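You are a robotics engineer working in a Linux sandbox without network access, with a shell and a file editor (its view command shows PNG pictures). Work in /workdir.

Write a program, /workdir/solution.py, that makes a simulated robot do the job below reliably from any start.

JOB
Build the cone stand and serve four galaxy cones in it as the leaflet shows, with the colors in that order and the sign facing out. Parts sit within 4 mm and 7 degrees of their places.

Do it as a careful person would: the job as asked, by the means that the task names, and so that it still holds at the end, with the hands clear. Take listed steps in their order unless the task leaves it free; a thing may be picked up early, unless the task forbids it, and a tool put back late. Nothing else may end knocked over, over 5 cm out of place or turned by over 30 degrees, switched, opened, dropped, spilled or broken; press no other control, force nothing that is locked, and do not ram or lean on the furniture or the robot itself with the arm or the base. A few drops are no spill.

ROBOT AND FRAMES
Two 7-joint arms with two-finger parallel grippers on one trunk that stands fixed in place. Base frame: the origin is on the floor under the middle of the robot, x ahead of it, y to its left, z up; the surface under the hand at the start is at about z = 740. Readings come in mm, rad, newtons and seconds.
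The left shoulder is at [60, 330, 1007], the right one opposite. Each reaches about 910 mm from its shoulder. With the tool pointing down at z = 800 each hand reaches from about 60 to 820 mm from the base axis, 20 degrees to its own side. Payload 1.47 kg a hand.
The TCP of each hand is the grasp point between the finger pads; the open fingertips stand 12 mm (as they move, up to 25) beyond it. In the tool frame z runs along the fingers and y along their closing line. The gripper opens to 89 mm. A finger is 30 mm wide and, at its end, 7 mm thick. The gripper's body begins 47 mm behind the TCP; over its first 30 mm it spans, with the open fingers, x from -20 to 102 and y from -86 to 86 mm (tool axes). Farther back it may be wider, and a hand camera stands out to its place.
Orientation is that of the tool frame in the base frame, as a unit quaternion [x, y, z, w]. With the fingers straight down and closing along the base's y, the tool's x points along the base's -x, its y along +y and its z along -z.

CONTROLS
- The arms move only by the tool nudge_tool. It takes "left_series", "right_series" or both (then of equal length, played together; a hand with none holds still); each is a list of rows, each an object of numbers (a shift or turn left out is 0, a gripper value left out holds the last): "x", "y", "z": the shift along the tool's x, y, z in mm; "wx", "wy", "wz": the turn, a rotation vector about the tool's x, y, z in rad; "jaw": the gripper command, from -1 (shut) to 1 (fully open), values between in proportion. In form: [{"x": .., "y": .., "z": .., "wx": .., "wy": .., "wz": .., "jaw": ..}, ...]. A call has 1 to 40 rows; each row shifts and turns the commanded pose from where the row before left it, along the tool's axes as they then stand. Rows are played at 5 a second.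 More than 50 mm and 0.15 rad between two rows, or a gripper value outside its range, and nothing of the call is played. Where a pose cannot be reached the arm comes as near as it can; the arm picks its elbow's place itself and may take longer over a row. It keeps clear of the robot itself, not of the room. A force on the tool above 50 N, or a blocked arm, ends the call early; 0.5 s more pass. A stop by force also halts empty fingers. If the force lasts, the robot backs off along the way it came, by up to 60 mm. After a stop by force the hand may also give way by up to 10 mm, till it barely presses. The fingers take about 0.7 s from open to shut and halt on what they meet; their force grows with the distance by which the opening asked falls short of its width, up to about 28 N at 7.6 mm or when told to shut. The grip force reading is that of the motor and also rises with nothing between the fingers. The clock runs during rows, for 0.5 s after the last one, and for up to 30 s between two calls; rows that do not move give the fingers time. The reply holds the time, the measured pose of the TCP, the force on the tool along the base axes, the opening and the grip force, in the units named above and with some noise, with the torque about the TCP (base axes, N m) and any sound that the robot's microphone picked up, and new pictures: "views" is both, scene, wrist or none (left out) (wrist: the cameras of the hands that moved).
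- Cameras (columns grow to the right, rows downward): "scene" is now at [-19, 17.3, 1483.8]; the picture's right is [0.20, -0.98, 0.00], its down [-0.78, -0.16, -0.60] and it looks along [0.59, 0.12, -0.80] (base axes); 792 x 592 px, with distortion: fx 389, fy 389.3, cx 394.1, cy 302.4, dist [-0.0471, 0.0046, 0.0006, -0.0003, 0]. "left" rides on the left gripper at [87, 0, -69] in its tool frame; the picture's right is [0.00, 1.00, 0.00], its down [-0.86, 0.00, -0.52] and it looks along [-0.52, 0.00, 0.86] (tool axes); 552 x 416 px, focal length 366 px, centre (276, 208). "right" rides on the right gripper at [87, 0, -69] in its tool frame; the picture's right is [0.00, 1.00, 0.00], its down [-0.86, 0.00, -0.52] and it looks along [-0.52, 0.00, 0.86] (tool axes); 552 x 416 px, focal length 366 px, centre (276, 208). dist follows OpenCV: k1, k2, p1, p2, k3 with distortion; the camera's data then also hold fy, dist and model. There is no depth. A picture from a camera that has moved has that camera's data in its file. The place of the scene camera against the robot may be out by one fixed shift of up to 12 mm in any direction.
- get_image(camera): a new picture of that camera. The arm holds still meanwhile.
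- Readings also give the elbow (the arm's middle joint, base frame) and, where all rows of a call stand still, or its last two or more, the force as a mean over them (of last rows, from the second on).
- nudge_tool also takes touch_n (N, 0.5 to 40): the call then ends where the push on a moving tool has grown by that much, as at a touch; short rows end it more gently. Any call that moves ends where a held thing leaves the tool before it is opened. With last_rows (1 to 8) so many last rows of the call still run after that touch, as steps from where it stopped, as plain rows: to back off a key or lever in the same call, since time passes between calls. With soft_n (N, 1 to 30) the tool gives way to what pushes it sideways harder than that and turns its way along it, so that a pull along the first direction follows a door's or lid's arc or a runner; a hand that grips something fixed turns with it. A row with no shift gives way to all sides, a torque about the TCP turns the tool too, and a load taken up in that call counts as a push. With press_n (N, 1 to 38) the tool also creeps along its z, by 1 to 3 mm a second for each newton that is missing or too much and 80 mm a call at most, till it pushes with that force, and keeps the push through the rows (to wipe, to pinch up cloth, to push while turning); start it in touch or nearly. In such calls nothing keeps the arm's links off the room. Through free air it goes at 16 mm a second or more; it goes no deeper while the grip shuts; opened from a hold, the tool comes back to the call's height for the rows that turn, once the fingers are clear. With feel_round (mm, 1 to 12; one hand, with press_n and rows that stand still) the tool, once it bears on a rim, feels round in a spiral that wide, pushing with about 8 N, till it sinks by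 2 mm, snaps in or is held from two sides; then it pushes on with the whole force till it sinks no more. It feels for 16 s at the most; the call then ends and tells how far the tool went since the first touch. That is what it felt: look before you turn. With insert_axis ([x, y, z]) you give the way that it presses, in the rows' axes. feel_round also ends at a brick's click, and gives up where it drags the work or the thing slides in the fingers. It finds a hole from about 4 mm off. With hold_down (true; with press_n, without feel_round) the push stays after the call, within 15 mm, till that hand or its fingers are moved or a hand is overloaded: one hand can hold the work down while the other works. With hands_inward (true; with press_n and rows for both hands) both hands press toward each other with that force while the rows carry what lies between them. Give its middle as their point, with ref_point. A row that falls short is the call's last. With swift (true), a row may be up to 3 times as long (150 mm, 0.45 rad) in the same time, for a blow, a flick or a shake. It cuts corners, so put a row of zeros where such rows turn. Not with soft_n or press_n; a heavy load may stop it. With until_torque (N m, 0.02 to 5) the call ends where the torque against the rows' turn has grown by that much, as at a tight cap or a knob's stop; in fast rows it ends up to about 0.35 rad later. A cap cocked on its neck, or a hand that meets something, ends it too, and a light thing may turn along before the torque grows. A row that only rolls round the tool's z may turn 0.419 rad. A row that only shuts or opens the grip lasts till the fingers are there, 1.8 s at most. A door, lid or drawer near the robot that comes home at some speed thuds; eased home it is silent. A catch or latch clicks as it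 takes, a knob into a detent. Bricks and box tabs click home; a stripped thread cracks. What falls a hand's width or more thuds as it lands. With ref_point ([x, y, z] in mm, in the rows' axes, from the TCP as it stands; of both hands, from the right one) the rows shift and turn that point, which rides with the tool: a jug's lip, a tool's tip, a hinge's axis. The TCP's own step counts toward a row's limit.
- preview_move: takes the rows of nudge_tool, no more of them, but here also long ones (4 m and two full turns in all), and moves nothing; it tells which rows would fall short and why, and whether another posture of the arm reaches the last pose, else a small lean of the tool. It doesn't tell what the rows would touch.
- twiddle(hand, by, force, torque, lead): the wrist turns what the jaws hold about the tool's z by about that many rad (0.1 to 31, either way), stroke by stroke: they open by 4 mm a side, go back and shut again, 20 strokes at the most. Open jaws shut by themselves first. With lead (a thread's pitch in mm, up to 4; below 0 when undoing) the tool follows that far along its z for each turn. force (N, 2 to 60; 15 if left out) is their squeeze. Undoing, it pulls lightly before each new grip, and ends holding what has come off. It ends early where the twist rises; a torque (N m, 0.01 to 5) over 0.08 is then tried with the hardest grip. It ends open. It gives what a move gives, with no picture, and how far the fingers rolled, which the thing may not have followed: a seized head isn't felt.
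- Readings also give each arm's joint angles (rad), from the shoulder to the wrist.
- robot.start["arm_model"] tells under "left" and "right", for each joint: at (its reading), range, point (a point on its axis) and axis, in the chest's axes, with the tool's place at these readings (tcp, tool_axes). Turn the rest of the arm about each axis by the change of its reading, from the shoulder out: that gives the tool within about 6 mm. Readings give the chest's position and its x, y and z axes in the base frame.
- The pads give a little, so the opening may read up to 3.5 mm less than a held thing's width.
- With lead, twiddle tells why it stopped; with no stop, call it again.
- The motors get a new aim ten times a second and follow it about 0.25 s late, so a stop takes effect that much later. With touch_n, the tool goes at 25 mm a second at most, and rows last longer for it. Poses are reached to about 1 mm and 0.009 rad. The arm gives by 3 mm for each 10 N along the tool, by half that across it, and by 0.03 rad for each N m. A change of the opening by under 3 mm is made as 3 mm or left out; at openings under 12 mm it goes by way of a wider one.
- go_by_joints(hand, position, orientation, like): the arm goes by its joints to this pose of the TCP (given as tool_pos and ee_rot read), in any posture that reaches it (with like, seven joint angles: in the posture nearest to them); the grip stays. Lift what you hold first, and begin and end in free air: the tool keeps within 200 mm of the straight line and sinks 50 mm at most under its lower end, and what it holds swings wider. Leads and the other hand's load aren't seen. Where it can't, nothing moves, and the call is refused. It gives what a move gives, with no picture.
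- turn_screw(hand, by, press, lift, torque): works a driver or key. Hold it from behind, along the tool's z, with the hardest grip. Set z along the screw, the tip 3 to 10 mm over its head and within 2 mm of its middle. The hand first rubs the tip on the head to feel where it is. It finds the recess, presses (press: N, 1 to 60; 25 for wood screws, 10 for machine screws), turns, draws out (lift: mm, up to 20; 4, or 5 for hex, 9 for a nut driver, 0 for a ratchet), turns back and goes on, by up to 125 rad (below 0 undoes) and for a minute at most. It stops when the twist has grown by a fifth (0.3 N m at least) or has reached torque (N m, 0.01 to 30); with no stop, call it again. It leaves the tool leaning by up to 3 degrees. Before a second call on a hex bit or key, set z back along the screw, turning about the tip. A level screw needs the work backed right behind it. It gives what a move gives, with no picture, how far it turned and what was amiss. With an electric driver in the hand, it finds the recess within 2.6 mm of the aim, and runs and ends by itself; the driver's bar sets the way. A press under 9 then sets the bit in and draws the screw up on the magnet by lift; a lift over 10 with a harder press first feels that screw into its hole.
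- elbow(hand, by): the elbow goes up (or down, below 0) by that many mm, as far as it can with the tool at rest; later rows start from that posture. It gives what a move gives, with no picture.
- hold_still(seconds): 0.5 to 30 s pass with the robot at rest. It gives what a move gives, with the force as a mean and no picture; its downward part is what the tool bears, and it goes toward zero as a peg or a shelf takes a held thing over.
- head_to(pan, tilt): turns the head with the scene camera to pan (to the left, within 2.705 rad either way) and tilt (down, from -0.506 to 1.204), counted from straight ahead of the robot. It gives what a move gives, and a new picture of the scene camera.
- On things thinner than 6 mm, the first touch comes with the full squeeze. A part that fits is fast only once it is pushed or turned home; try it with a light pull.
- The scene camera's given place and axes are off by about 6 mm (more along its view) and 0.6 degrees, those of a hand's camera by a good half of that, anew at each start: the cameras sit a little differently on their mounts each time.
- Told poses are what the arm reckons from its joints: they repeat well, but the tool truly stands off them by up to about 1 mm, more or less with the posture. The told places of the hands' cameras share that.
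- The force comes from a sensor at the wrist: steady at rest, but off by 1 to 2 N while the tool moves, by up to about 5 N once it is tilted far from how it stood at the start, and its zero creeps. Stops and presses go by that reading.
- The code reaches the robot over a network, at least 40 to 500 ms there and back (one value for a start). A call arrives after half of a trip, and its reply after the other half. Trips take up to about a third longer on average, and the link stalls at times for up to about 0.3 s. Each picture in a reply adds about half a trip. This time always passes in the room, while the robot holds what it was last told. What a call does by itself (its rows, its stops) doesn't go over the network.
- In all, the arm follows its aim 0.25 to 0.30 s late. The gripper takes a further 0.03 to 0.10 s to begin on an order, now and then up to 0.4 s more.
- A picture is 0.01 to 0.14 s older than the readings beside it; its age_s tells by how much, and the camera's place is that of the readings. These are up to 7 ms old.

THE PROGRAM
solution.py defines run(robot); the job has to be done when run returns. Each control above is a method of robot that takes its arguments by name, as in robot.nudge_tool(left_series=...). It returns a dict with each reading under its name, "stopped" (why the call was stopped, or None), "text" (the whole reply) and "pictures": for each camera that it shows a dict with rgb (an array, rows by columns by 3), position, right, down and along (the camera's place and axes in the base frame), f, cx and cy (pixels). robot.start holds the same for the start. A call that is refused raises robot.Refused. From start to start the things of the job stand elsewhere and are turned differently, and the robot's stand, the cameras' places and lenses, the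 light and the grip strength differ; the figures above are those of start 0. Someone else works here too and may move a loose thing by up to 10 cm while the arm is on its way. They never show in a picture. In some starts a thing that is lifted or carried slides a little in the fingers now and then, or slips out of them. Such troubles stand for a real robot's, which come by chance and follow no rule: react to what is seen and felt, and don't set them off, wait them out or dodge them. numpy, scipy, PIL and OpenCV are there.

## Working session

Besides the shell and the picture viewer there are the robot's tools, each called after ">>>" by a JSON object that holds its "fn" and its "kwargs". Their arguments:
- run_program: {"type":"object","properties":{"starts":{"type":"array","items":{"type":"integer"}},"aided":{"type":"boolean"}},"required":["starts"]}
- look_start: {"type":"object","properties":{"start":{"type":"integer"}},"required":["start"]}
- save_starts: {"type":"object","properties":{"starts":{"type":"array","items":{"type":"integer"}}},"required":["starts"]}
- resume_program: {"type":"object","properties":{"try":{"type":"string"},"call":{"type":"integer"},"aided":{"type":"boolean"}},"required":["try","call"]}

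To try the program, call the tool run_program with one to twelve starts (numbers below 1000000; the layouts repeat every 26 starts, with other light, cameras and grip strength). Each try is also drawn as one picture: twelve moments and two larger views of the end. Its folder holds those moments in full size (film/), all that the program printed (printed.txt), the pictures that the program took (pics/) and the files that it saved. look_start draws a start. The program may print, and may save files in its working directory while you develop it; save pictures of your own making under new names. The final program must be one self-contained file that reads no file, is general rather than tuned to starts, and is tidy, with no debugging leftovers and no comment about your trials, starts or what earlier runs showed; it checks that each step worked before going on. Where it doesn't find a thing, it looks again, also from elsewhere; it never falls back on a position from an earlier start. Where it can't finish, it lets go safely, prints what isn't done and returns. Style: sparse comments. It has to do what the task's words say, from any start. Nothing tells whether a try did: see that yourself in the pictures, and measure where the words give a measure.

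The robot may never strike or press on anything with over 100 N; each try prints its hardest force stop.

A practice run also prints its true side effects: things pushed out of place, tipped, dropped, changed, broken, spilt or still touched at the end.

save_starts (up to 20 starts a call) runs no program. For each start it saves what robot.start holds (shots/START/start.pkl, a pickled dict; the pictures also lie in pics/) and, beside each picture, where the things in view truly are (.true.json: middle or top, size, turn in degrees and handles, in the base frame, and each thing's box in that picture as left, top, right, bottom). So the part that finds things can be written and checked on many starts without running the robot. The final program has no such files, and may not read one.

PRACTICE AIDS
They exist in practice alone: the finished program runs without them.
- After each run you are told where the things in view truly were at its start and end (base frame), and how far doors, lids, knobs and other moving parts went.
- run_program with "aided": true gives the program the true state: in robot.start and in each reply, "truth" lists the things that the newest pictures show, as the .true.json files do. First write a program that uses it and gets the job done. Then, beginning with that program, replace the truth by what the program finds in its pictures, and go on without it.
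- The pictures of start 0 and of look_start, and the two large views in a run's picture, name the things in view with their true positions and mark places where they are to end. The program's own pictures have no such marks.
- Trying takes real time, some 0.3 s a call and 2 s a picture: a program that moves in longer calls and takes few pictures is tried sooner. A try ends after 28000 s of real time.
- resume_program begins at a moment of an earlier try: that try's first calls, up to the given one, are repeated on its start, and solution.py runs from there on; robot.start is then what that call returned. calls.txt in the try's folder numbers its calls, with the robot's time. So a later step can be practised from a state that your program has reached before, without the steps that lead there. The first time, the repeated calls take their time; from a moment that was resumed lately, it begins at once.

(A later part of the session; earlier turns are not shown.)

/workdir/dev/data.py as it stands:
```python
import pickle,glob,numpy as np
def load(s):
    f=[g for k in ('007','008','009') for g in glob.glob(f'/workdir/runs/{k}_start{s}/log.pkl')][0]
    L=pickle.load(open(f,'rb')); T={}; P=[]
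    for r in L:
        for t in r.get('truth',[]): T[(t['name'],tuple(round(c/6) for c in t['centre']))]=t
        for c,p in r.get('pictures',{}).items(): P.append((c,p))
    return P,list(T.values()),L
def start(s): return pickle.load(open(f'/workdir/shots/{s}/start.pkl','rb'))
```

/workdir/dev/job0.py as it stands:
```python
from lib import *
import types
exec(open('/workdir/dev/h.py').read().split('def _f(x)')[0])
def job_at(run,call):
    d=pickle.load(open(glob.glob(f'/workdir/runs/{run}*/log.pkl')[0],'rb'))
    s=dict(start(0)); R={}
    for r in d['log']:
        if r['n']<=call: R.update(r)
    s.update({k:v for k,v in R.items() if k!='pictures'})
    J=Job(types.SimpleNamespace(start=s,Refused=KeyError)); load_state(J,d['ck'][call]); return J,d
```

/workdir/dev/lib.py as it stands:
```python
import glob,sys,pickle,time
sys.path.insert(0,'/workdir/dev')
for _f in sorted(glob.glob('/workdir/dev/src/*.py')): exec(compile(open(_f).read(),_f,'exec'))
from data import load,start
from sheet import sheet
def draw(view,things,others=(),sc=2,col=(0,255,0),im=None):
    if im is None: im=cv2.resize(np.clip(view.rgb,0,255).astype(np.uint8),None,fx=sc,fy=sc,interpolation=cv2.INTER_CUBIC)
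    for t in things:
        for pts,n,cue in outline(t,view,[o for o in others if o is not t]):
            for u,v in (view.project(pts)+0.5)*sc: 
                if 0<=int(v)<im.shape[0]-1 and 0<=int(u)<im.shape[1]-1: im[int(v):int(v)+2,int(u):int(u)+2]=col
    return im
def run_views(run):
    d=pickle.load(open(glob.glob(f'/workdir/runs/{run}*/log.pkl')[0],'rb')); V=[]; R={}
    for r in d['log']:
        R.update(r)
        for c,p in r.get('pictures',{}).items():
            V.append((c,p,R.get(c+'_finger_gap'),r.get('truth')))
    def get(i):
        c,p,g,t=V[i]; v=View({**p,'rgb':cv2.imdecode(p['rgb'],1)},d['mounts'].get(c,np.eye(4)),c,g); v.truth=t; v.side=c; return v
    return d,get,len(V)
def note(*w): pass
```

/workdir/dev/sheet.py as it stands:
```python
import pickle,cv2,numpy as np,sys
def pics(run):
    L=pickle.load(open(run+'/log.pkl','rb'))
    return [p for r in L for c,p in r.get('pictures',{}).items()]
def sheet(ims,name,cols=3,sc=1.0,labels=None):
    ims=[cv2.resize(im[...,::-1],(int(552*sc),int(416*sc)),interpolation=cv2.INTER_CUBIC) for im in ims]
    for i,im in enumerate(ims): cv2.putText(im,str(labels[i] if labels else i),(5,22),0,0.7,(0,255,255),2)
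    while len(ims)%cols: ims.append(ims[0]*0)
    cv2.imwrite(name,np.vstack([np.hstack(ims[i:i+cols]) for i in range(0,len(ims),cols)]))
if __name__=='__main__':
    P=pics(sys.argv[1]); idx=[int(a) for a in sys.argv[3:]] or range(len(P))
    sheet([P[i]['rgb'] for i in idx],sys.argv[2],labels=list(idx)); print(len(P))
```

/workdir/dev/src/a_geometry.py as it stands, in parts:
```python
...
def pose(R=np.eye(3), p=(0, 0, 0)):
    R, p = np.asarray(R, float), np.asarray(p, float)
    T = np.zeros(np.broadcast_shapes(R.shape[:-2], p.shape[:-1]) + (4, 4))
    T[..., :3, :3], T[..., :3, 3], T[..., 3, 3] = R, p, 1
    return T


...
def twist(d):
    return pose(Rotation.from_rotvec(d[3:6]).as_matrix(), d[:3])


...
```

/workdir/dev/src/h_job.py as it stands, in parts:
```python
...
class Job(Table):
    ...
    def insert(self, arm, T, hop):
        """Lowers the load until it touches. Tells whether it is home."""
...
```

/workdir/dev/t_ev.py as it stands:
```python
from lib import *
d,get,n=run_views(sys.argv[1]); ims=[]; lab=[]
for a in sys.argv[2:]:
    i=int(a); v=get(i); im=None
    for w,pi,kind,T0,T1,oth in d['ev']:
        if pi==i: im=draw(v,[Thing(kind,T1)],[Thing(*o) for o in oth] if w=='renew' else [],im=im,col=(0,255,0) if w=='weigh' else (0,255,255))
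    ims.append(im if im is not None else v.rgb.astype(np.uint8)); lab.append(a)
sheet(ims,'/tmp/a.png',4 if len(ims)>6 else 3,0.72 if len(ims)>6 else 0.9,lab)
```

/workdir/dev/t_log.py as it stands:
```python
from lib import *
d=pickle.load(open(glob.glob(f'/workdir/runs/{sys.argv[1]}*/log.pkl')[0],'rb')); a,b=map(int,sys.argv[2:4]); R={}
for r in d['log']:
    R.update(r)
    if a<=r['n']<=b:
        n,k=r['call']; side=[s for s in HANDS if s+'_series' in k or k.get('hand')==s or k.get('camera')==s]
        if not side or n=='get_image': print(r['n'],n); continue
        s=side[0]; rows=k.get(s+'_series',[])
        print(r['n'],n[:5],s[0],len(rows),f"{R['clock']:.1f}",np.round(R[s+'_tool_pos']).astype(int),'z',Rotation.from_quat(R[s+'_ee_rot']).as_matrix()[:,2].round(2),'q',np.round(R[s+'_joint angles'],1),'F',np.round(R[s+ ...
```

>>> {"fn": "run_program", "kwargs": {"starts": [211,226,233,223,230], "aided": true}}

```text
start 211: the program ran to its end; ended at 1166 s after 755 calls; force stops 0; side effects: none; picture: runs/043_start211/film.png
truly, at the start (base frame, mm): cone stand base middle [467.0, 157.0, 749.0], turned 153.0 degrees; galaxy sign middle [797.0, -115.0, 772.0], turned -90.0 degrees; stand pillar middle [702.0, -209.0, 782.0], turned 55.0 degrees; stand pillar middle [683.0, 153.0, 782.0], turned 85.0 degrees; holed rail middle [651.0, 471.0, 764.0], turned 0.0 degrees; waffle cone middle [581.0, 331.0, 754.0], turned 90.0 degrees; blue ice cream ball middle [645.0, -77.0, 771.0], turned -123.0 degrees; wafer roll middle [616.0, -148.0, 783.0], turned -90.0 degrees; waffle cone middle [378.0, 550.0, 754.0], turned -8.0 degrees; pink ice cream ball middle [345.0, -49.0, 762.0], turned 94.0 degrees; wafer roll middle [652.0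, -148.0, 783.0], turned -90.0 degrees; waffle cone middle [880.0, 496.0, 754.0], turned 21.0 degrees; black ice cream ball middle [702.0, 56.0, 762.0], turned -72.0 degrees; wafer roll middle [688.0, -148.0, 783.0], turned -90.0 degrees; waffle cone middle [717.0, 646.0, 757.0], turned -145.0 degrees; purple ice cream ball middle [431.0, -128.0, 762.0], turned 60.0 degrees
truly, at the end (base frame, mm): cone stand base middle [467.0, 157.0, 749.0], turned 153.0 degrees; galaxy sign middle [487.0, 194.0, 774.0], turned 153.0 degrees; stand pillar middle [330.0, 211.0, 791.0], turned 108.0 degrees; stand pillar middle [593.0, 77.0, 791.0], turned 77.0 degrees; holed rail middle [461.0, 144.0, 828.0], turned -27.0 degrees; waffle cone middle [492.0, 129.0, 806.0], turned 24.0 degrees; blue ice cream ball middle [553.0, 96.0, 877.0], turned -76.0 degrees; wafer roll middle [553.0, 94.0, 912.0], turned -67.0 degrees; waffle cone middle [552.0, 97.0, 805.0], turned 143.0 degrees; pink ice cream ball middle [494.0, 130.0, 877.0], turned 121.0 degrees; wafer roll middle [496.0, 130.0, 912.0], turned -62.0 degrees; waffle cone middle [370.0, 190.0, 805.0], turned -92.0 degrees; black ice cream ball middle [433.0, 161.0, 877.0], turned -30.0 degrees; wafer roll middle [433.0, 161.0, 912.0], turned -52.0 degrees; waffle cone middle [432.0, 160.0, 805.0], turned -33.0 degrees; purple ice cream ball middle [372.0, 189.0, 877.0], turned 68.0 degrees
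The stand is built and the four cones are served.

start 226: the program ran to its end; ended at 1763 s after 1004 calls; force stops 0; side effects: cone roll3 broken; picture: runs/043_start226/film.png
truly, at the start (base frame, mm): cone stand base middle [472.0, 106.0, 749.0], turned -14.0 degrees; galaxy sign middle [847.0, -215.0, 772.0], turned -90.0 degrees; stand pillar middle [515.0, -39.0, 782.0], turned -133.0 degrees; stand pillar middle [746.0, -171.0, 791.0], turned 104.0 degrees; holed rail middle [701.0, 371.0, 764.0], turned 0.0 degrees; waffle cone middle [466.0, 433.0, 754.0], turned -179.0 degrees; blue ice cream ball middle [544.0, -296.0, 766.0], turned -8.0 degrees; wafer roll middle [666.0, -248.0, 783.0], turned -90.0 degrees; waffle cone middle [917.0, 455.0, 754.0], turned 4.0 degrees; pink ice cream ball middle [689.0, -64.0, 762.0], turned -54.0 degrees; wafer roll middle [702.0, -248.0, 783.0], turned -90.0 degrees; waffle cone middle [840.0, 541.0, 754.0], turned -79.0 degrees; black ice cream ball middle [746.0, -311.0, 762.0], turned -94.0 degrees; wafer roll middle [738.0, -248.0, 783.0], turned -90.0 degrees; waffle cone middle [812.0, 470.0, 803.0], turned -90.0 degrees; purple ice cream ball middle [359.0, -97.0, 762.0], turned 4.0 degrees
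truly, at the end (base frame, mm): cone stand base middle [472.0, 106.0, 749.0], turned -14.0 degrees; galaxy sign middle [462.0, 68.0, 774.0], turned -14.0 degrees; stand pillar middle [332.0, 156.0, 791.0], turned -108.0 degrees; stand pillar middle [619.0, 84.0, 791.0], turned 129.0 degrees; holed rail middle [476.0, 120.0, 828.0], turned -14.0 degrees; waffle cone middle [377.0, 145.0, 806.0], turned -126.0 degrees; blue ice cream ball middle [374.0, 145.0, 877.0], turned 133.0 degrees; wafer roll middle [373.0, 146.0, 912.0], turned -45.0 degrees; waffle cone middle [574.0, 94.0, 806.0], turned 1.0 degrees; pink ice cream ball middle [442.0, 130.0, 877.0], turned -27.0 degrees; wafer roll middle [627.0, -69.0, 777.0], turned -87.0 degrees; waffle cone middle [508.0, 112.0, 805.0], turned 42.0 degrees; black ice cream ball middle [508.0, 114.0, 877.0], turned -133.0 degrees; wafer roll middle [442.0, 131.0, 912.0], turned -52.0 degrees; waffle cone middle [443.0, 128.0, 805.0], turned -126.0 degrees; purple ice cream ball middle [570.0, 93.0, 877.0], turned 89.0 degrees
the black ball lies otherwise than it seemed
the wafer is no longer in the right hand
the wafer didn't stay where it was put
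The job is not finished: a wafer could not be found.
Not in place: wafer 3, wafer 4

start 233: the program ran to its end; ended at 1741 s after 1015 calls; force stops 0; side effects: none; picture: runs/043_start233/film.png
truly, at the start (base frame, mm): cone stand base middle [621.0, 285.0, 749.0], turned 173.0 degrees; galaxy sign middle [847.0, -65.0, 772.0], turned -90.0 degrees; stand pillar middle [456.0, 132.0, 782.0], turned -48.0 degrees; stand pillar middle [705.0, 170.0, 782.0], turned 168.0 degrees; holed rail middle [630.0, 456.0, 764.0], turned -4.0 degrees; waffle cone middle [499.0, 656.0, 754.0], turned 88.0 degrees; blue ice cream ball middle [584.0, 151.0, 762.0], turned 169.0 degrees; wafer roll middle [666.0, -98.0, 783.0], turned -90.0 degrees; waffle cone middle [429.0, 573.0, 761.0], turned -94.0 degrees; pink ice cream ball middle [518.0, 62.0, 762.0], turned -101.0 degrees; wafer roll middle [702.0, -98.0, 783.0], turned -90.0 degrees; waffle cone middle [808.0, 607.0, 754.0], turned -152.0 degrees; black ice cream ball middle [742.0, 103.0, 762.0], turned 128.0 degrees; wafer roll middle [738.0, -98.0, 783.0], turned -90.0 degrees; waffle cone middle [717.0, 626.0, 754.0], turned -132.0 degrees; purple ice cream ball middle [737.0, -161.0, 762.0], turned -174.0 degrees
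truly, at the end (base frame, mm): cone stand base middle [621.0, 285.0, 749.0], turned 173.0 degrees; galaxy sign middle [626.0, 327.0, 774.0], turned 173.0 degrees; stand pillar middle [766.0, 254.0, 791.0], turned -25.0 degrees; stand pillar middle [472.0, 288.0, 791.0], turned 171.0 degrees; holed rail middle [620.0, 271.0, 828.0], turned -7.0 degrees; waffle cone middle [654.0, 267.0, 805.0], turned 141.0 degrees; blue ice cream ball middle [724.0, 257.0, 877.0], turned 129.0 degrees; wafer roll middle [726.0, 256.0, 912.0], turned -37.0 degrees; waffle cone middle [722.0, 259.0, 806.0], turned 98.0 degrees; pink ice cream ball middle [656.0, 266.0, 877.0], turned -123.0 degrees; wafer roll middle [656.0, 266.0, 912.0], turned -112.0 degrees; waffle cone middle [519.0, 283.0, 805.0], turned 179.0 degrees; black ice cream ball middle [583.0, 272.0, 877.0], turned -167.0 degrees; wafer roll middle [583.0, 272.0, 912.0], turned -165.0 degrees; waffle cone middle [585.0, 274.0, 806.0], turned -141.0 degrees; purple ice cream ball middle [521.0, 283.0, 877.0], turned -171.0 degrees
the right hand was stopped: stopped in row 7 (right hand): the force on the tool changed by as much as was asked; the commanded pose now lies on the row's line, as far along as the tool got
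the cone is no longer in the left hand
the blue ball is no longer in the left hand
the black ball has to be taken another way
the wafer is no longer where it was
the wafer is no longer where it was
the wafer is no longer in the right hand
The stand is built and the four cones are served.

start 223: the program ran to its end; ended at 2007 s after 1159 calls; force stops 0; side effects: cone roll3 broken; picture: runs/043_start223/film.png
truly, at the start (base frame, mm): cone stand base middle [615.0, 127.0, 749.0], turned -95.0 degrees; galaxy sign middle [808.0, -228.0, 772.0], turned -84.0 degrees; stand pillar middle [701.0, -354.0, 751.0], turned 4.0 degrees; stand pillar middle [418.0, -40.0, 782.0], turned 83.0 degrees; holed rail middle [651.0, 371.0, 764.0], turned 0.0 degrees; waffle cone middle [454.0, 476.0, 754.0], turned -161.0 degrees; blue ice cream ball middle [534.0, -221.0, 771.0], turned 76.0 degrees; wafer roll middle [632.0, -279.0, 783.0], turned -84.0 degrees; waffle cone middle [411.0, 141.0, 754.0], turned -159.0 degrees; pink ice cream ball middle [360.0, -21.0, 762.0], turned -86.0 degrees; wafer roll middle [668.0, -276.0, 783.0], turned -84.0 degrees; waffle cone middle [380.0, 318.0, 754.0], turned -118.0 degrees; black ice cream ball middle [742.0, -179.0, 771.0], turned 56.0 degrees; wafer roll middle [703.0, -272.0, 783.0], turned -84.0 degrees; waffle cone middle [549.0, 540.0, 754.0], turned 91.0 degrees; purple ice cream ball middle [923.0, -190.0, 762.0], turned -162.0 degrees
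truly, at the end (base frame, mm): cone stand base middle [615.0, 127.0, 749.0], turned -95.0 degrees; galaxy sign middle [573.0, 132.0, 774.0], turned -95.0 degrees; stand pillar middle [616.0, -21.0, 791.0], turned -55.0 degrees; stand pillar middle [642.0, 273.0, 791.0], turned 127.0 degrees; holed rail middle [629.0, 127.0, 828.0], turned -95.0 degrees; waffle cone middle [627.0, 93.0, 805.0], turned 150.0 degrees; blue ice cream ball middle [640.0, 227.0, 877.0], turned 31.0 degrees; wafer roll middle [695.0, 128.0, 745.0], turned 166.0 degrees; waffle cone middle [631.0, 160.0, 805.0], turned 136.0 degrees; pink ice cream ball middle [630.0, 158.0, 877.0], turned -36.0 degrees; wafer roll middle [629.0, 96.0, 912.0], turned 137.0 degrees; waffle cone middle [638.0, 228.0, 806.0], turned 105.0 degrees; black ice cream ball middle [628.0, 95.0, 877.0], turned 56.0 degrees; wafer roll middle [641.0, 227.0, 912.0], turned -105.0 degrees; waffle cone middle [621.0, 25.0, 806.0], turned 137.0 degrees; purple ice cream ball middle [623.0, 23.0, 877.0], turned -57.0 degrees
the cone is no longer in the left hand
the cone is no longer in the left hand
the black ball is no longer in the right hand
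the wafer is no longer in the right hand
the sign is no longer where it was
the sign is no longer where it was
the sign is no longer where it was
the wafer is no longer in the right hand
the wafer is no longer in the right hand
the grip on the wafer failed
the wafer is no longer where it was
there is no clear way for the right hand
the wafer didn't stay where it was put
the wafer is no longer in the right hand
The job is not finished: no hand can get at the wafer.
Not in place: wafer 4

start 230: the program ran to its end; ended at 956 s after 479 calls; force stops 0; side effects: cone wafer1 on the floor; picture: runs/043_start230/film.png
truly, at the start (base frame, mm): cone stand base middle [678.0, 137.0, 749.0], turned -84.0 degrees; galaxy sign middle [772.0, -209.0, 772.0], turned -90.0 degrees; stand pillar middle [524.0, -28.0, 782.0], turned 26.0 degrees; stand pillar middle [573.0, 47.0, 782.0], turned 104.0 degrees; holed rail middle [701.0, 421.0, 764.0], turned 0.0 degrees; waffle cone middle [372.0, 369.0, 754.0], turned -5.0 degrees; blue ice cream ball middle [901.0, -260.0, 762.0], turned -104.0 degrees; wafer roll middle [591.0, -243.0, 783.0], turned -90.0 degrees; waffle cone middle [778.0, 582.0, 761.0], turned 127.0 degrees; pink ice cream ball middle [552.0, 244.0, 762.0], turned -175.0 degrees; wafer roll middle [627.0, -243.0, 783.0], turned -90.0 degrees; waffle cone middle [673.0, 595.0, 754.0], turned 88.0 degrees; black ice cream ball middle [670.0, -172.0, 771.0], turned 3.0 degrees; wafer roll middle [663.0, -243.0, 783.0], turned -90.0 degrees; waffle cone middle [881.0, 524.0, 754.0], turned -179.0 degrees; purple ice cream ball middle [530.0, 153.0, 762.0], turned 19.0 degrees
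truly, at the end (base frame, mm): cone stand base middle [678.0, 137.0, 749.0], turned -84.0 degrees; galaxy sign middle [636.0, 133.0, 774.0], turned -85.0 degrees; stand pillar middle [677.0, 285.0, 791.0], turned 62.0 degrees; stand pillar middle [707.0, -10.0, 791.0], turned 110.0 degrees; holed rail middle [692.0, 137.0, 828.0], turned -84.0 degrees; waffle cone middle [682.0, 240.0, 806.0], turned 87.0 degrees; blue ice cream ball middle [901.0, -260.0, 762.0], turned -104.0 degrees; wafer roll middle [591.0, -243.0, 783.0], turned -90.0 degrees; pink ice cream ball middle [552.0, 244.0, 762.0], turned -175.0 degrees; wafer roll middle [627.0, -243.0, 783.0], turned -90.0 degrees; waffle cone middle [689.0, 172.0, 805.0], turned 109.0 degrees; black ice cream ball middle [671.0, -172.0, 771.0], turned 3.0 degrees; wafer roll middle [663.0, -243.0, 783.0], turned -90.0 degrees; waffle cone middle [881.0, 524.0, 754.0], turned -179.0 degrees; purple ice cream ball middle [530.0, 153.0, 762.0], turned 19.0 degrees; wafer roll middle [699.0, -243.0, 783.0], turned -90.0 degrees
the cone is no longer in the left hand
The job is not finished: a cone could not be found.
Not in place: cone 3, cone 4, ball 1, ball 2, ball 3, ball 4, wafer 1, wafer 2, wafer 3, wafer 4
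```

```bash
cd /workdir/dev; python3 t_sum.py 043_start230 | cut -c1-400 | tail -8; python3 t_sum.py 043_start226 | cut -c1-600 | tail -12
```

```text
160: pillar(573,47)>1 L1 g-0.3 i-0.1
197: rail(701,421)>0 L2 [p46 low -5.72] g0.0 [p48 weigh rail d0.1/0.3° s0.99 e1.4/0°] i-0.3
237: cone(372,368)>0 L3 g-1.3/9N i0.2
275: cone(673,595)>relay L6 g-2.2/5N [p62 rest 4.36]
309: cone(419,27)>1 L4 g-1.9/6N i0.0
346: cone(778,582)>relay L8 g-1.0/10N [p76 weigh cone d0.2/0.9° s0.95 e0.8/1°] [p76 rest 4.77] [p76 trouble the cone is no longer in the left hand]
372: [p79 tumble cone d18.3/18.6° s0.46 e18.2/6°] [p79 tumble cone d8.5/13.4° s0.30] [p79 seek cone@[644, 301, 758] 0.28] [p79 seek cone@[644, 301, 758] 0.28] [p81 tumble cone d11.4/5.2° s0.42 e19.6/3°] [p81 tumble cone d20.4/63.7° s0.33] [p94 tumble cone d21.3/25.8° s0.32 e20.7/7°] [p94 tumble cone d34.1/45.7° s0.42] [p94 tumble cone d24.6/17.1° s0.13] [p107 tumble cone d57.0/25.3° s0.13] [p107 t
cpu 177 920s
476: purple ball(358,-97)>3 L7 g-0.2 i1.7 [p100 renew purple ball d3.3/2.5° s0.83 e1.7/2°]
514: blue ball(544,-295)>0 R7 g0.2 i0.3 [p107 renew blue ball d3.1/1.4° s0.79 e1.1/0°]
555: pink ball(688,-64)>1 R8 g-0.2 [p112 weigh pink ball d0.9/1.3° s0.66 e1.5/2°] i1.5
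592: black ball(745,-311)>2 R10 g-0.6 [p119 weigh black ball d1.0/2.1° s0.59 e1.9/4°] i2.9 [p121 tumble black ball d8.1/143.1° s0.66 e8.0/142°] [p121 renew black ball d10.5/142.9° s0.63 e8.0/142°]
627: black ball(507,110)>2 L14 [p122 renew black ball d8.0/138.7° s0.86 e1.9/4°] [p122 trouble the black ball lies otherwise than it seemed]
638: wafer(666,-247)>0 R0 g-1.3/10N [p127 renew blue ball d3.9/1.3° s0.78 e1.4/0°] i0.2
677: wafer(701,-247)>1 R1 [p130 renew wafer d3.0/1.4° s0.95 e2.0/1°] g-0.3/7N [p133 DROP wafer@[627, -68, 922]] [p133 trouble the wafer is no longer in the right hand]
703: [p136 check topping board d3.8/0.0° s1.00] [p136 check wafer d3.7/1.5° s0.93] [p136 check wafer d3.8/0.7° s0.96 e0.7/0°] [p136 tumble wafer d34.0/20.3° s0.71] [p136 tumble wafer d33.9/38.9° s0.48] [p136 tumble wafer d24.3/76.9° s0.57] [p136 seek wafer@[664, -248, 781] 0.28] [p138 tumble wafer d36.3/32.5° s0.75] [p138 tumble wafer d51.3/51.7° s0.80] [p138 tumble wafer d15.7/33.1° s0.32] [p138 seek wafer@[528, 105, 783] 0.77]
720: wafer(734,-248)>1 R1 g-1.3/10N [p143 weigh wafer d0.5/0.7° s0.65 e2.4/0°] i-2.0
761: wafer(769,-248)>2 R1 g-0.3/6N [p148 DROP wafer@[768, -247, 808]] [p149 weigh wafer d25.3/12.2° s0.31] i16.9 i16.0 i16.7 [p151 weigh wafer d23.6/9.7° s0.64] i-5.1 [p154 tumble wafer d40.2/10.7° s0.64] [p154 renew wafer d5.2/0.2° s0.33] [p154 trouble the wafer didn't stay where it was put]
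824: [p157 check wafer d1.3/0.5° s0.22] [p157 check wafer d3.6/1.5° s0.80 e1.4/1°] [p157 tumble wafer d47.4/39.4° s0.79] [p157 tumble wafer d42.6/28.7° s0.51] [p157 seek wafer@[586, 75, 953] 0.76] [p157 seek wafer@[482, 77, 764] 0.4] [p157 seek wafer@[527, 104, 782] 0.27] [p163 tumble wafer d27.4/48.2° s0.43] [p163 tumble wafer d68.9/38.6° s0.42] [p163 seek wafer@[262, -10, 748] 0.88] [p176 check wafer d3.0/3.0° s0.89] [p176 tumble wafer d22.7/37.2° s0.36] [p176 tumble wafer d10.2/29.0° s0.41] [p176 tumble wafer d29.3/45.5° s0.36] [p176 seek wafer@[661, -249, 784] 0.34 ] [p176 seek wafer@[768,
cpu 450 1727s
```

```bash
cd /workdir/dev; export OMP_NUM_THREADS=1 OPENBLAS_NUM_THREADS=1; python3 t_log.py 043_start230 358 373 | cut -c1-170; grep "p7[3-6] " ../runs/043_start230/notes.txt | cut -c1-150; python3 t_ev.py 043_start230 73 74 75 76 77 78; cat > /tmp/t4.py <<'E'
import sys; sys.path.insert(0,'/workdir/dev')
from lib import *
d=pickle.load(open(glob.glob(f'/workdir/runs/{sys.argv[1]}*/log.pkl')[0],'rb')); N=int(sys.argv[2]); R={}
for r in d['log']:
    if r['n']==N:
        k=r['call'][1]; s='left' if 'left_series' in k else 'right'
        T=pose(Rotation.from_quat(R[s+'_ee_rot']).as_matrix(),R[s+'_tool_pos'])
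        for i,w in enumerate(k[s+'_series']):
            T=T@twist(np.array([w.get(a,0) for a in('x','y','z','wx','wy','wz')])); print(i,T[:3,3].round().astype(int),T[:3,2].round(2),end='; ')
        print(r['stopped'],r.keys())
    R.update(r)
E
python3 /tmp/t4.py 043_start230 372
```

```text
358 nudge l 1 665.0 [795 611 821] z [ 0.39  0.07 -0.92] q [-0.6  1.1  0.5  1.  -0.5  0.7  0.5] F [0 0 0] g 63.6 
359 hold_still
360 get_image
361 nudge l 9 669.8 [812 613 780] z [ 0.37  0.06 -0.93] q [-0.5  1.3  0.5  0.6 -0.4  0.9  0.4] F [0 0 0] g 63.6 
362 nudge l 1 670.9 [814 614 780] z [ 0.37  0.06 -0.93] q [-0.5  1.4  0.5  0.6 -0.4  0.9  0.4] F [0 0 0] g 63.6 
363 nudge l 1 672.0 [813 614 780] z [ 0.38  0.05 -0.92] q [-0.5  1.3  0.5  0.6 -0.4  0.8  0.4] F [0 0 0] g 63.6 
364 nudge l 3 673.7 [812 614 780] z [ 0.38  0.05 -0.92] q [-0.5  1.3  0.5  0.7 -0.4  0.8  0.4] F [0 0 0] g 51.6 
365 nudge l 3 675.4 [812 614 781] z [ 0.38  0.05 -0.92] q [-0.5  1.3  0.5  0.7 -0.4  0.8  0.4] F [0 0 0] g 49.2 
366 hold_still
367 get_image
368 nudge l 3 678.8 [806 626 784] z [ 0.37  0.06 -0.93] q [-0.6  1.3  0.5  0.7 -0.4  0.9  0.4] F [0 0 0] g 49.2 
369 nudge l 10 681.7 [806 627 834] z [ 0.37  0.06 -0.93] q [-0.6  1.2  0.5  0.7 -0.4  0.9  0.4] F [0 0 0] g 49.2 
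370 hold_still
371 get_image
372 nudge l 28 687.2 [807 533 903] z [ 0.34  0.07 -0.94] q [-0.5  1.   0.5  0.9 -0.5  0.9  0.5] F [0 0 0] g 45.6 stopped in row 5 (left hand): the held thing left the too
373 nudge l 3 689.1 [807 533 903] z [ 0.34  0.07 -0.94] q [-0.5  1.   0.5  0.9 -0.5  0.9  0.5] F [0 0 0] g 88.8 
[355 p73 660s] renew cone [777.6, 581.8, 759.6] d[-0.3, -0.4, -1.5] 1.3deg 0.99 err[-0.4, -0.2, -1.4] tilt84.6/86
[360 p74 666s] renew cone [777.8, 581.8, 761.1] d[0.1, 0.0, 1.4] 1.4deg 0.89 err[-0.2, -0.2, 0.1] tilt86.0/86
[365 p74 675s] gripped cone@[778, 582, 761]^[0.78, 0.62, 0.07] 10.30 45.99 49.20 50.19
[371 p76 683s] weigh cone [770.6, 594.3, 814.0] d[-0.1, -0.0, -0.2] 0.9deg 0.95 err[-0.4, -0.7, -0.0] tilt85.4/86
[371 p76 683s] rest 4.77
[372 p76 687s] trouble the cone is no longer in the left hand
[372 p76 687s] step 
0 [800 625 868] [ 0.37  0.06 -0.93]; 1 [800 605 896] [ 0.36  0.06 -0.93]; 2 [805 573 898] [ 0.36  0.07 -0.93]; 3 [808 542 901] [ 0.35  0.07 -0.93]; 4 [809 511 904] [ 0.34  0.08 -0.94]; 5 [809 479 906] [ 0.34  0.09 -0.94]; 6 [806 448 908] [ 0.34  0.09 -0.94]; 7 [802 418 910] [ 0.34  0.1  -0.94]; 8 [796 387 912] [ 0.34  0.11 -0.94]; 9 [788 358 914] [ 0.34  0.11 -0.93]; 10 [778 329 916] [ 0.34  0.12 -0.93]; 11 [767 301 917] [ 0.35  0.12 -0.93]; 12 [754 273 918] [ 0.35  0.12 -0.93]; 13 [737 242 919] [ 0.36  0.12 -0.92]; 14 [717 212 919] [ 0.37  0.12 -0.92]; 15 [696 184 919] [ 0.38  0.11 -0.92]; 16 [673 157 919] [ 0.39  0.11 -0.91]; 17 [648 133 917] [ 0.4   0.1  -0.91]; 18 [621 110 915] [ 0.41  0.09 -0.91]; 19 [593  90 913] [ 0.42  0.07 -0.9 ]; 20 [564  72 910] [ 0.43  0.06 -0.9 ]; 21 [534  56 906] [ 0.43  0.04 -0.9 ]; 22 [502  43 901] [ 0.44  0.02 -0.9 ]; 23 [470  32 896] [ 0.44 -0.   -0.9 ]; 24 [465  31 868] [ 0.44 -0.01 -0.9 ]; 25 [465  31 840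] [ 0.44 -0.01 -0.9 ]; 26 [465  31 813] [ 0.44 -0.01 -0.9 ]; 27 [465  31 804] [ 0.44 -0.01 -0.9 ]; stopped in row 5 (left hand): the held thing left the tool; the commanded pose is now the measured one dict_keys(['stopped', 'clock', 'left_tool_pos', 'left_ee_rot', 'left_force', 'left_torque', 'left_finger_gap', 'left_grip_force', 'left_joint angles', 'left_elbow', 'right_tool_pos', 'right_ee_rot', 'right_force', 'right_torque', 'right_finger_gap', 'right_grip_force', 'right_joint angles', 'right_elbow', "left joints allow a turn about the tool's z of", 'chest position', 'chest axes', 'head pan, tilt', 'heard', 'stopped in row 5 (left hand)', 'truth', 'pictures', 'call', 'n'])
```

View /tmp/a.png

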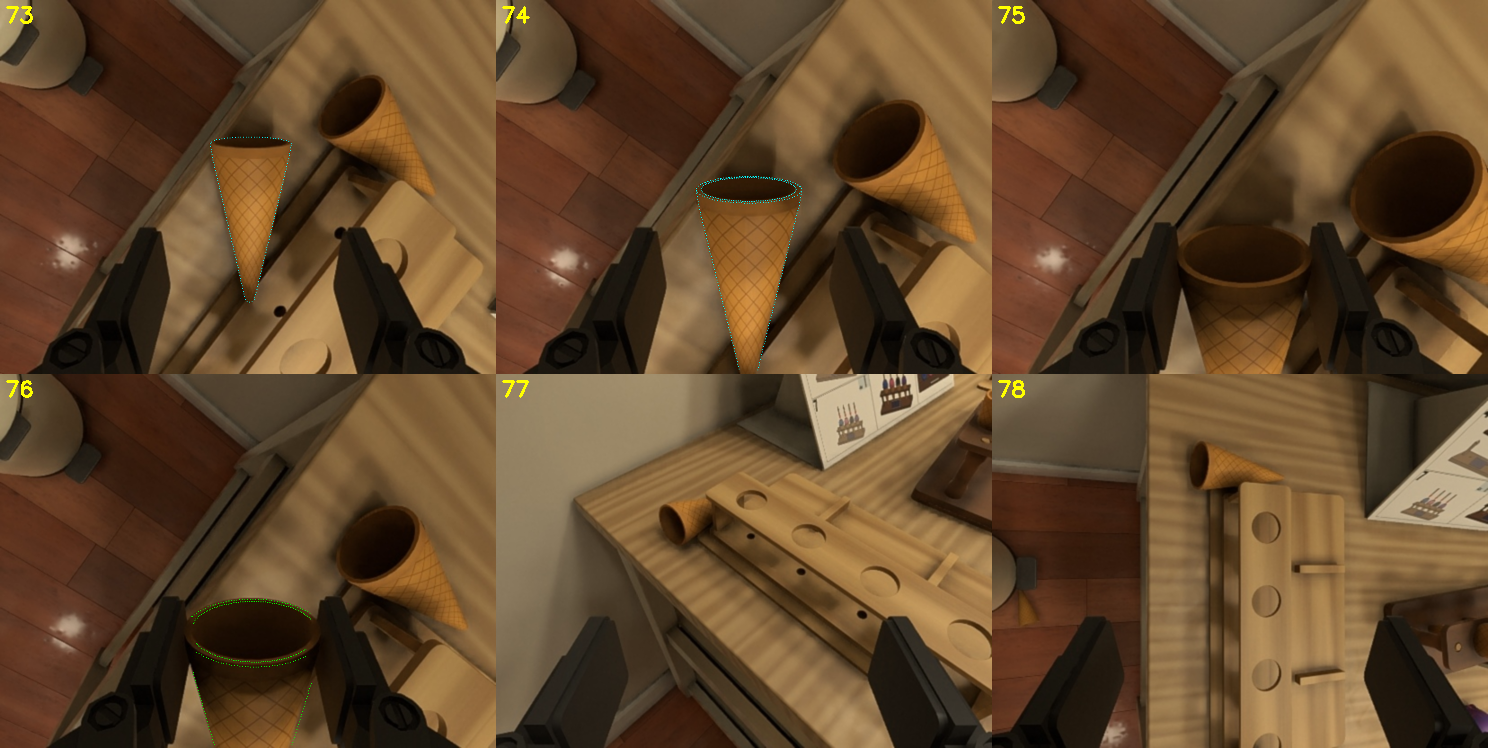

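```bash
cd /workdir/dev; python3 t_sum.py 043_start223 | tail -n +8 | sed -E 's/\[p[0-9]+ tumble [^]]*\] ?//g' | cut -c1-520; python3 t_sum.py 043_start233 | tail -n +2 | sed -E 's/\[p[0-9]+ tumble [^]]*\] ?//g' | grep "trouble\|seek\|DROP" | cut -c1-420
```

```text
277: cone(412,141)>1 L4 g-1.3/10N i-0.4
315: cone(454,476)>2 L4 g-1.9/8N [p68 DROP cone@[454, 475, 812]^[-0.32, 0.93, 0.2]] [p68 trouble the cone is no longer in the left hand]
339: [p71 seek cone@[464, 457, 755] 0.89]
349: cone(464,457)>2 L4 g-3.8/9N i-0.1
389: cone(549,540)>3 L6 g-1.3/8N [p82 DROP cone@[545, 255, 878]^[0.79, 0.15, 0.59]] [p82 trouble the cone is no longer in the left hand]
415: [p85 seek cone@[597, 319, 769] 0.91]
425: cone(597,319)>3 L6 g-1.9/7N i-0.1
461: pink ball(362,-21)>1 L8 g-0.1 i0.7
497: blue ball(536,-221)>0 L10 g-0.1 [p104 still blue ball d0.0/0.0° s1.0 e1.9/4°] i2.5
534: black ball(743,-179)>2 R11 [p107 renew black ball d1.1/4.3° s0.81 e1.3/4°] g0.4 [p110 DROP black ball@[732, -129, 885]] [p110 trouble the black ball is no longer in the right hand]
563: [p113 seek ball@[725, -127, 767] 0.9]
573: black ball(725,-127)>2 R8 g0.4 i0.0
609: purple ball(925,-189)>3 R15 g0.4 [p125 weigh purple ball d0.6/1.2° s0.84 e2.0/2°] i1.5 [p127 renew purple ball d3.3/1.9° s0.81 e2.1/0°]
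646: wafer(633,-278)>0 R2 g-0.2/6N [p131 DROP wafer@[700, 86, 954]] [p131 trouble the wafer is no longer in the right hand]
672: [p134 check sign d0.6/0.6° s0.26 e0.9/1°] [p134 seek sign@[529, -197, 754] 0.61] [p134 seek wafer@[695, 129, 747] 0.91]
683: sign(529,-197)>relay R5 [p136 renew sign d3.3/1.2° s0.34] [p136 trouble the sign is no longer where it was]
695: [p139 check purple ball d2.2/0.6° s0.85 e3.5/1°] [p139 seek sign@[630, 66, 858] 0.66 ] [p139 seek sign@[527, -211, 753] 0.55]
705: sign(527,-211)>relay R5 [p141 renew sign d1.9/0.8° s0.31] [p141 trouble the sign is no longer where it was]
716: [p144 seek sign@[527, -211, 753] 0.5]
726: sign(527,-211)>relay L8 [p146 renew sign d3.3/0.4° s0.37] [p147 renew sign d0.4/0.1° s0.35] [p147 trouble the sign is no longer where it was]
747: [p150 seek sign@[621, 74, 858] 0.73 ] [p150 seek sign@[527, -212, 753] 0.4] [p154 check pink ball d2.2/5.2° s0.81 e1.7/3°] [p154 seek sign@[574, 132, 774] 0.82 ]
774: wafer(669,-276)>0 R2 g-1.3/11N [p157 DROP wafer@[669, -275, 860]] [p157 trouble the wafer is no longer in the right hand]
796: [p160 seek wafer@[668, -274, 783] 0.94 ]
806: wafer(668,-274)>0 R3 g-1.0/6N [p164 trouble the wafer is no longer in the right hand]
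830: [p167 check wafer d0.4/0.1° s0.00 e2.3/2°] [p167 seek wafer@[724, -122, 751] 0.99] [p167 seek wafer@[653, 25, 919] 0.73]
840: wafer(653,25)>3 L1 [p168 renew wafer d1.1/1.2° s0.36] [p169 renew wafer d1.9/1.7° s0.36] g-4.5/0N [p169 trouble the grip on the wafer failed]
863: [p172 check wafer d0.8/2.0° s0.43]
873: wafer(652,27)>3 L1 [p173 renew wafer d0.8/2.0° s0.38] [p174 renew wafer d28.8/4.3° s0.24] [p174 trouble the wafer is no longer where it was]
885: [p177 check sign d0.6/0.1° s0.53 e1.2/0°] [p177 seek wafer@[694, 129, 748] 0.9]
898: wafer(705,-271)>0 R3 g-0.2/7N i0.3
937: wafer(741,-268)>1 R3 g-0.2/5N [p187 DROP wafer@[740, -267, 810]] [p188 weigh wafer d23.8/11.4° s0.35] [p188 trouble there is no clear way for the right hand]
966: [p188 rest 55.09] [p191 renew wafer d1.8/0.9° s0.07] [p191 trouble the wafer didn't stay where it was put]
978: [p194 seek wafer@[453, -49, 746] 0.97]
988: wafer(453,-49)>1 R11 [p195 renew wafer d1.1/5.6° s0.95] [p196 low 0.70] g-0.5/6N [p200 renew pink ball d2.2/2.5° sNone e4.3/1°] i0.5
1035: wafer(724,-121)>relay R12 [p204 renew wafer d1.7/2.0° s0.98 e2.7/5°] [p205 low 1.37] g-0.2/5N [p206 DROP wafer@[724, -124, 805]^[0.49, 0.87, -0.09]] [p206 trouble the wafer is no longer in the right hand]
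1059: [p209 check wafer d2.3/0.7° s1.00 e4.0/4°] [p209 seek wafer@[714, -131, 751] 0.9]
1069: wafer(714,-131)>relay R10 [p211 low -3.69] g-1.3/10N [p213 rest 17.13]
1107: wafer(421,-62)>2 R1 g-1.3/4N i-1.2
1143: [p226 check black ball d1.8/3.3° s0.52 e3.5/2°] [p226 check sign d0.5/0.6° s0.46 e1.1/1°]
cpu 414 1989s
74: sign(846,-66)>relay R19 [p24 trouble the right hand was stopped: stopped in row 7 (right hand): the force on the tool changed by as much as was ask]
409: cone(500,655)>1 L5 g-1.8/8N [p78 DROP cone@[500, 655, 813]^[0.98, -0.03, 0.2]] [p78 trouble the cone is no longer in the left hand]
432: [p81 seek cone@[466, 635, 755] 0.94]
591: blue ball(584,150)>0 L8 g0.2 [p113 DROP blue ball@[660, 191, 931]] [p113 trouble the blue ball is no longer in the left hand]
616: [p116 seek ball@[657, 172, 763] 0.96 ]
700: black ball(742,102)>2 L9 [p132 trouble the black ball has to be taken another way]
752: wafer(667,-100)>0 L1 [p140 renew wafer d0.9/1.3° s0.32 e12.1/1°] [p140 trouble the wafer is no longer where it was]
759: [p143 check topping board d10.8/0.0° s0.91] [p143 check wafer d0.6/0.8° s0.28 e12.1/1°] [p143 check wafer d0.6/1.0° s0.35 e12.8/2°] [p143 check wafer d1.8/1.3° s0.32] [p143 seek wafer@[692, -100, 783] 0.97 ] [p143 seek wafer@[656, -100, 783] 0.97 ] [p143 seek wafer@[727, -99, 783] 0.92 ]
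907: wafer(739,-100)>3 R2 [p169 renew wafer d0.7/1.4° s0.07] [p169 trouble the wafer is no longer where it was]
915: [p172 seek wafer@[764, -99, 784] 0.97 ]
925: wafer(764,-99)>3 R2 g-0.7/6N [p175 DROP wafer@[765, -100, 862]] [p175 trouble the wafer is no longer in the right hand]
948: [p178 seek wafer@[764, -100, 783] 0.91]
```

```bash
cd /workdir/dev; export OMP_NUM_THREADS=1 OPENBLAS_NUM_THREADS=1; cat t_lost.py; for f in ../runs/0[234]*/notes.txt; do n=$(grep -c "plan " $f); s=$(grep -B1 "no longer in the" $f | grep -v "^--" | awk '/DROP/{d=1;next} /no longer in the/{if(!d)printf "%s,", $(NF-7); d=0}'); w=$(grep -c "swung\|keeps sliding" $f); [ $n -gt 3 ] && echo -n "$(basename $(dirname $f) | sed 's/_start/_/'):$n[$s]$w  "; done
```

```text
"""replays take_stock's first account after each lost load: t_lost.py RUN..."""
from job0 import *
import lib,re,multiprocessing as mp
def cases(run):
    out=[]
    for f in sorted(glob.glob(f'/workdir/runs/{run}*/notes.txt')):
        name=f.split('/')[-2]; L=open(f).read().splitlines()
        for i,l in enumerate(L):
            m=re.match(r'\[(\d+) p(\d+) .*trouble the (\w+ )?(\w+) is no longer in the',l)
            if m and i+1<len(L) and ' step' in L[i+1]: out.append((name,int(m[1]),int(m[2]),m[4]))
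    return out
def one(c):
    name,call,p,kind=c
    J,d=job_at(name,call); _,get,n=run_views(name); V=[get(i) for i in range(p+1,min(p+4,n))]
    if not V: return f'{c} no views'
    L=[]; g=Job.seek.__globals__; g['note']=lambda *w:L.append(w); t0=time.time(); old=J.all(kind)
    J.account(V); new=[t for t in J.all(kind) if t not in old]
    nm={'cone':'waffle','ball':'ice'}.get(kind,kind); tr=[x for v in V for x in v.truth or [] if nm in x['name'] and all(np.linalg.norm(o.p-x['centre'])>12 for o in old)]
    s=f'{name} {call} p{p} {kind} {time.time()-t0:.0f}s true {[(x["centre"],x["tilt"]) for x in tr[:1]]} '
    s+=' '.join(f'FOUND {t.p.round().tolist()} t{angle(t.axis,UP):.0f}' for t in new)+' | '+' '.join(f'{w[1].p.round().astype(int).tolist()}{w[2]:.2f}' for w in L if w[0]=='seek' and w[2]>0.3 and w[1].kind==kind)
    return s
if __name__=='__main__':
    C=[c for r in sys.argv[1:] for c in cases(r)]
    for s in mp.Pool(2).imap(one,C): print(s,flush=True)
022_7:10[]0  023_1:8[sign,]0  023_7:23[]0  025_0:18[sign,cone,wafer,]0  025_1:19[]0  026_29:28[cone,]1  026_32:31[]0  030_2:15[]0  030_29:25[ball,]0  030_32:12[]0  032_2:4[]0  035_30:13[]0  035_34:13[]0  035_41:16[ball,ball,]0  035_44:5[]0  036_35:4[]0  037_35:42[]0  041_121:20[]0  041_136:17[]0  041_139:17[]0  041_150:20[pillar,]0  041_151:17[]0  043_211:17[]0  043_223:29[wafer,]0  043_226:19[]0  043_230:8[cone,]0  043_233:24[]0  
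```

```bash
cd /workdir/dev; export OMP_NUM_THREADS=1 OPENBLAS_NUM_THREADS=1; python3 t_sum.py 043_start233 | sed -n '3,6p' | cut -c1-400;  python3 t_sum.py 043_start233 | grep "ball" | cut -c1-260 | sed -n '1,9p'; python3 t_log.py 043_start233 84 100 | cut -c1-150; grep "topping" ../runs/043_start233/notes.txt | cut -c1-120 | tail -n +8 | head
```

```text
74: sign(846,-66)>relay R19 [p24 trouble the right hand was stopped: stopped in row 7 (right hand): the force on the tool changed by as much as was ask]
95: [p27 check black ball d1.9/1.7° s0.89 e3.3/2°]
106: sign(847,-66)>relay R17 [p29 renew sign d3.1/2.2° s0.89 e4.6/4°] [p30 renew sign d0.5/0.6° s0.88 e5.1/4°] g0.5 [p32 still sign d0.0/0.0° s1.0 e3.6/1°] [p32 rest 1.24] [p33 weigh sign d0.5/0.4° s0.95 e4.7/0°] [p36 renew sign d4.0/0.4° s1.00 e1.0/0°]
148: sign(391,-90)>0 L0 g0.0 [p42 weigh sign d0.2/0.6° s0.94 e1.7/1°] i-0.1
95: [p27 check black ball d1.9/1.7° s0.89 e3.3/2°]
554: pink ball(518,61)>1 L8 g-0.5 i1.2
591: blue ball(584,150)>0 L8 g0.2 [p113 DROP blue ball@[660, 191, 931]] [p113 trouble the blue ball is no longer in the left hand]
616: [p116 tumble ball d10.1/35.6° s0.01] [p116 tumble ball d21.2/14.2° s0.02] [p116 seek ball@[657, 172, 763] 0.96 ]
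626: blue ball(657,172)>0 L9 g0.2 i2.7 [p123 renew blue ball d4.5/2.1° s0.84 e2.2/0°]
662: purple ball(738,-162)>3 R10 g-0.5 i0.8
700: black ball(742,102)>2 L9 [p132 trouble the black ball has to be taken another way]
715: black ball(742,102)>2 L9 g0.2 i1.1 [p139 renew black ball d3.9/1.0° s0.64 e1.5/1°]
856: wafer(727,-99)>2 L13 g-0.2/5N [p165 renew black ball d3.9/1.2° sNone e4.8/2°] i0.2
84 nudge r 1 194.0 [ 805 -151  880] z [ 0.26  0.5  -0.82] q [-0.1  1.   0.5  1.1  0.2  0.8  1.5] F [0 0 0] g 12.4 
85 nudge r 1 194.9 [ 806 -151  880] z [ 0.26  0.51 -0.82] q [-0.1  1.   0.5  1.1  0.2  0.8  1.5] F [0 0 0] g 12.4 
86 hold_still
87 get_image
88 nudge r 7 198.7 [ 818 -123  836] z [ 0.27  0.5  -0.82] q [-0.   1.1  0.4  0.9  0.2  0.8  1.5] F [0 0 0] g 12.4 
89 nudge r 1 199.6 [ 819 -122  836] z [ 0.28  0.5  -0.82] q [-0.   1.1  0.4  1.   0.2  0.8  1.5] F [0 0 0] g 12.4 
90 nudge r 1 200.6 [ 819 -122  836] z [ 0.28  0.5  -0.82] q [-0.   1.1  0.4  1.   0.2  0.8  1.5] F [0 0 0] g 12.4 
91 hold_still
92 get_image
93 nudge r 9 209.3 [ 829 -112  821] z [ 0.29  0.5  -0.81] q [-0.   1.2  0.4  0.8  0.2  0.8  1.5] F [0 0 0] g 12.8 stopped in row 7 (right hand): the f
94 nudge r 3 210.6 [ 829 -112  821] z [ 0.29  0.5  -0.81] q [-0.   1.2  0.4  0.8  0.2  0.8  1.5] F [0 0 0] g 12.4 
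95 nudge r 7 212.7 [ 816 -133  857] z [ 0.29  0.5  -0.81] q [-0.1  1.   0.4  1.   0.2  0.8  1.5] F [0 0 0] g 12.4 
96 nudge r 3 214.7 [ 816 -134  857] z [ 0.29  0.5  -0.81] q [-0.1  1.   0.4  1.   0.2  0.8  1.5] F [0 0 0] g 88.8 
97 nudge r 14 218.5 [ 749 -134 1025] z [ 0.51 -0.   -0.86] q [ 0.1  0.5  0.3  1.4 -0.5  0.8  0.6] F [0 0 1] g 88.8 
98 hold_still
99 get_image
100 nudge r 9 222.7 [ 616 -181  935] z [ 0.83  0.37 -0.41] q [ 0.8  0.4 -0.7  2.4 -0.5 -0.9 -0. ] F [0 1 0] g 88.8 
```

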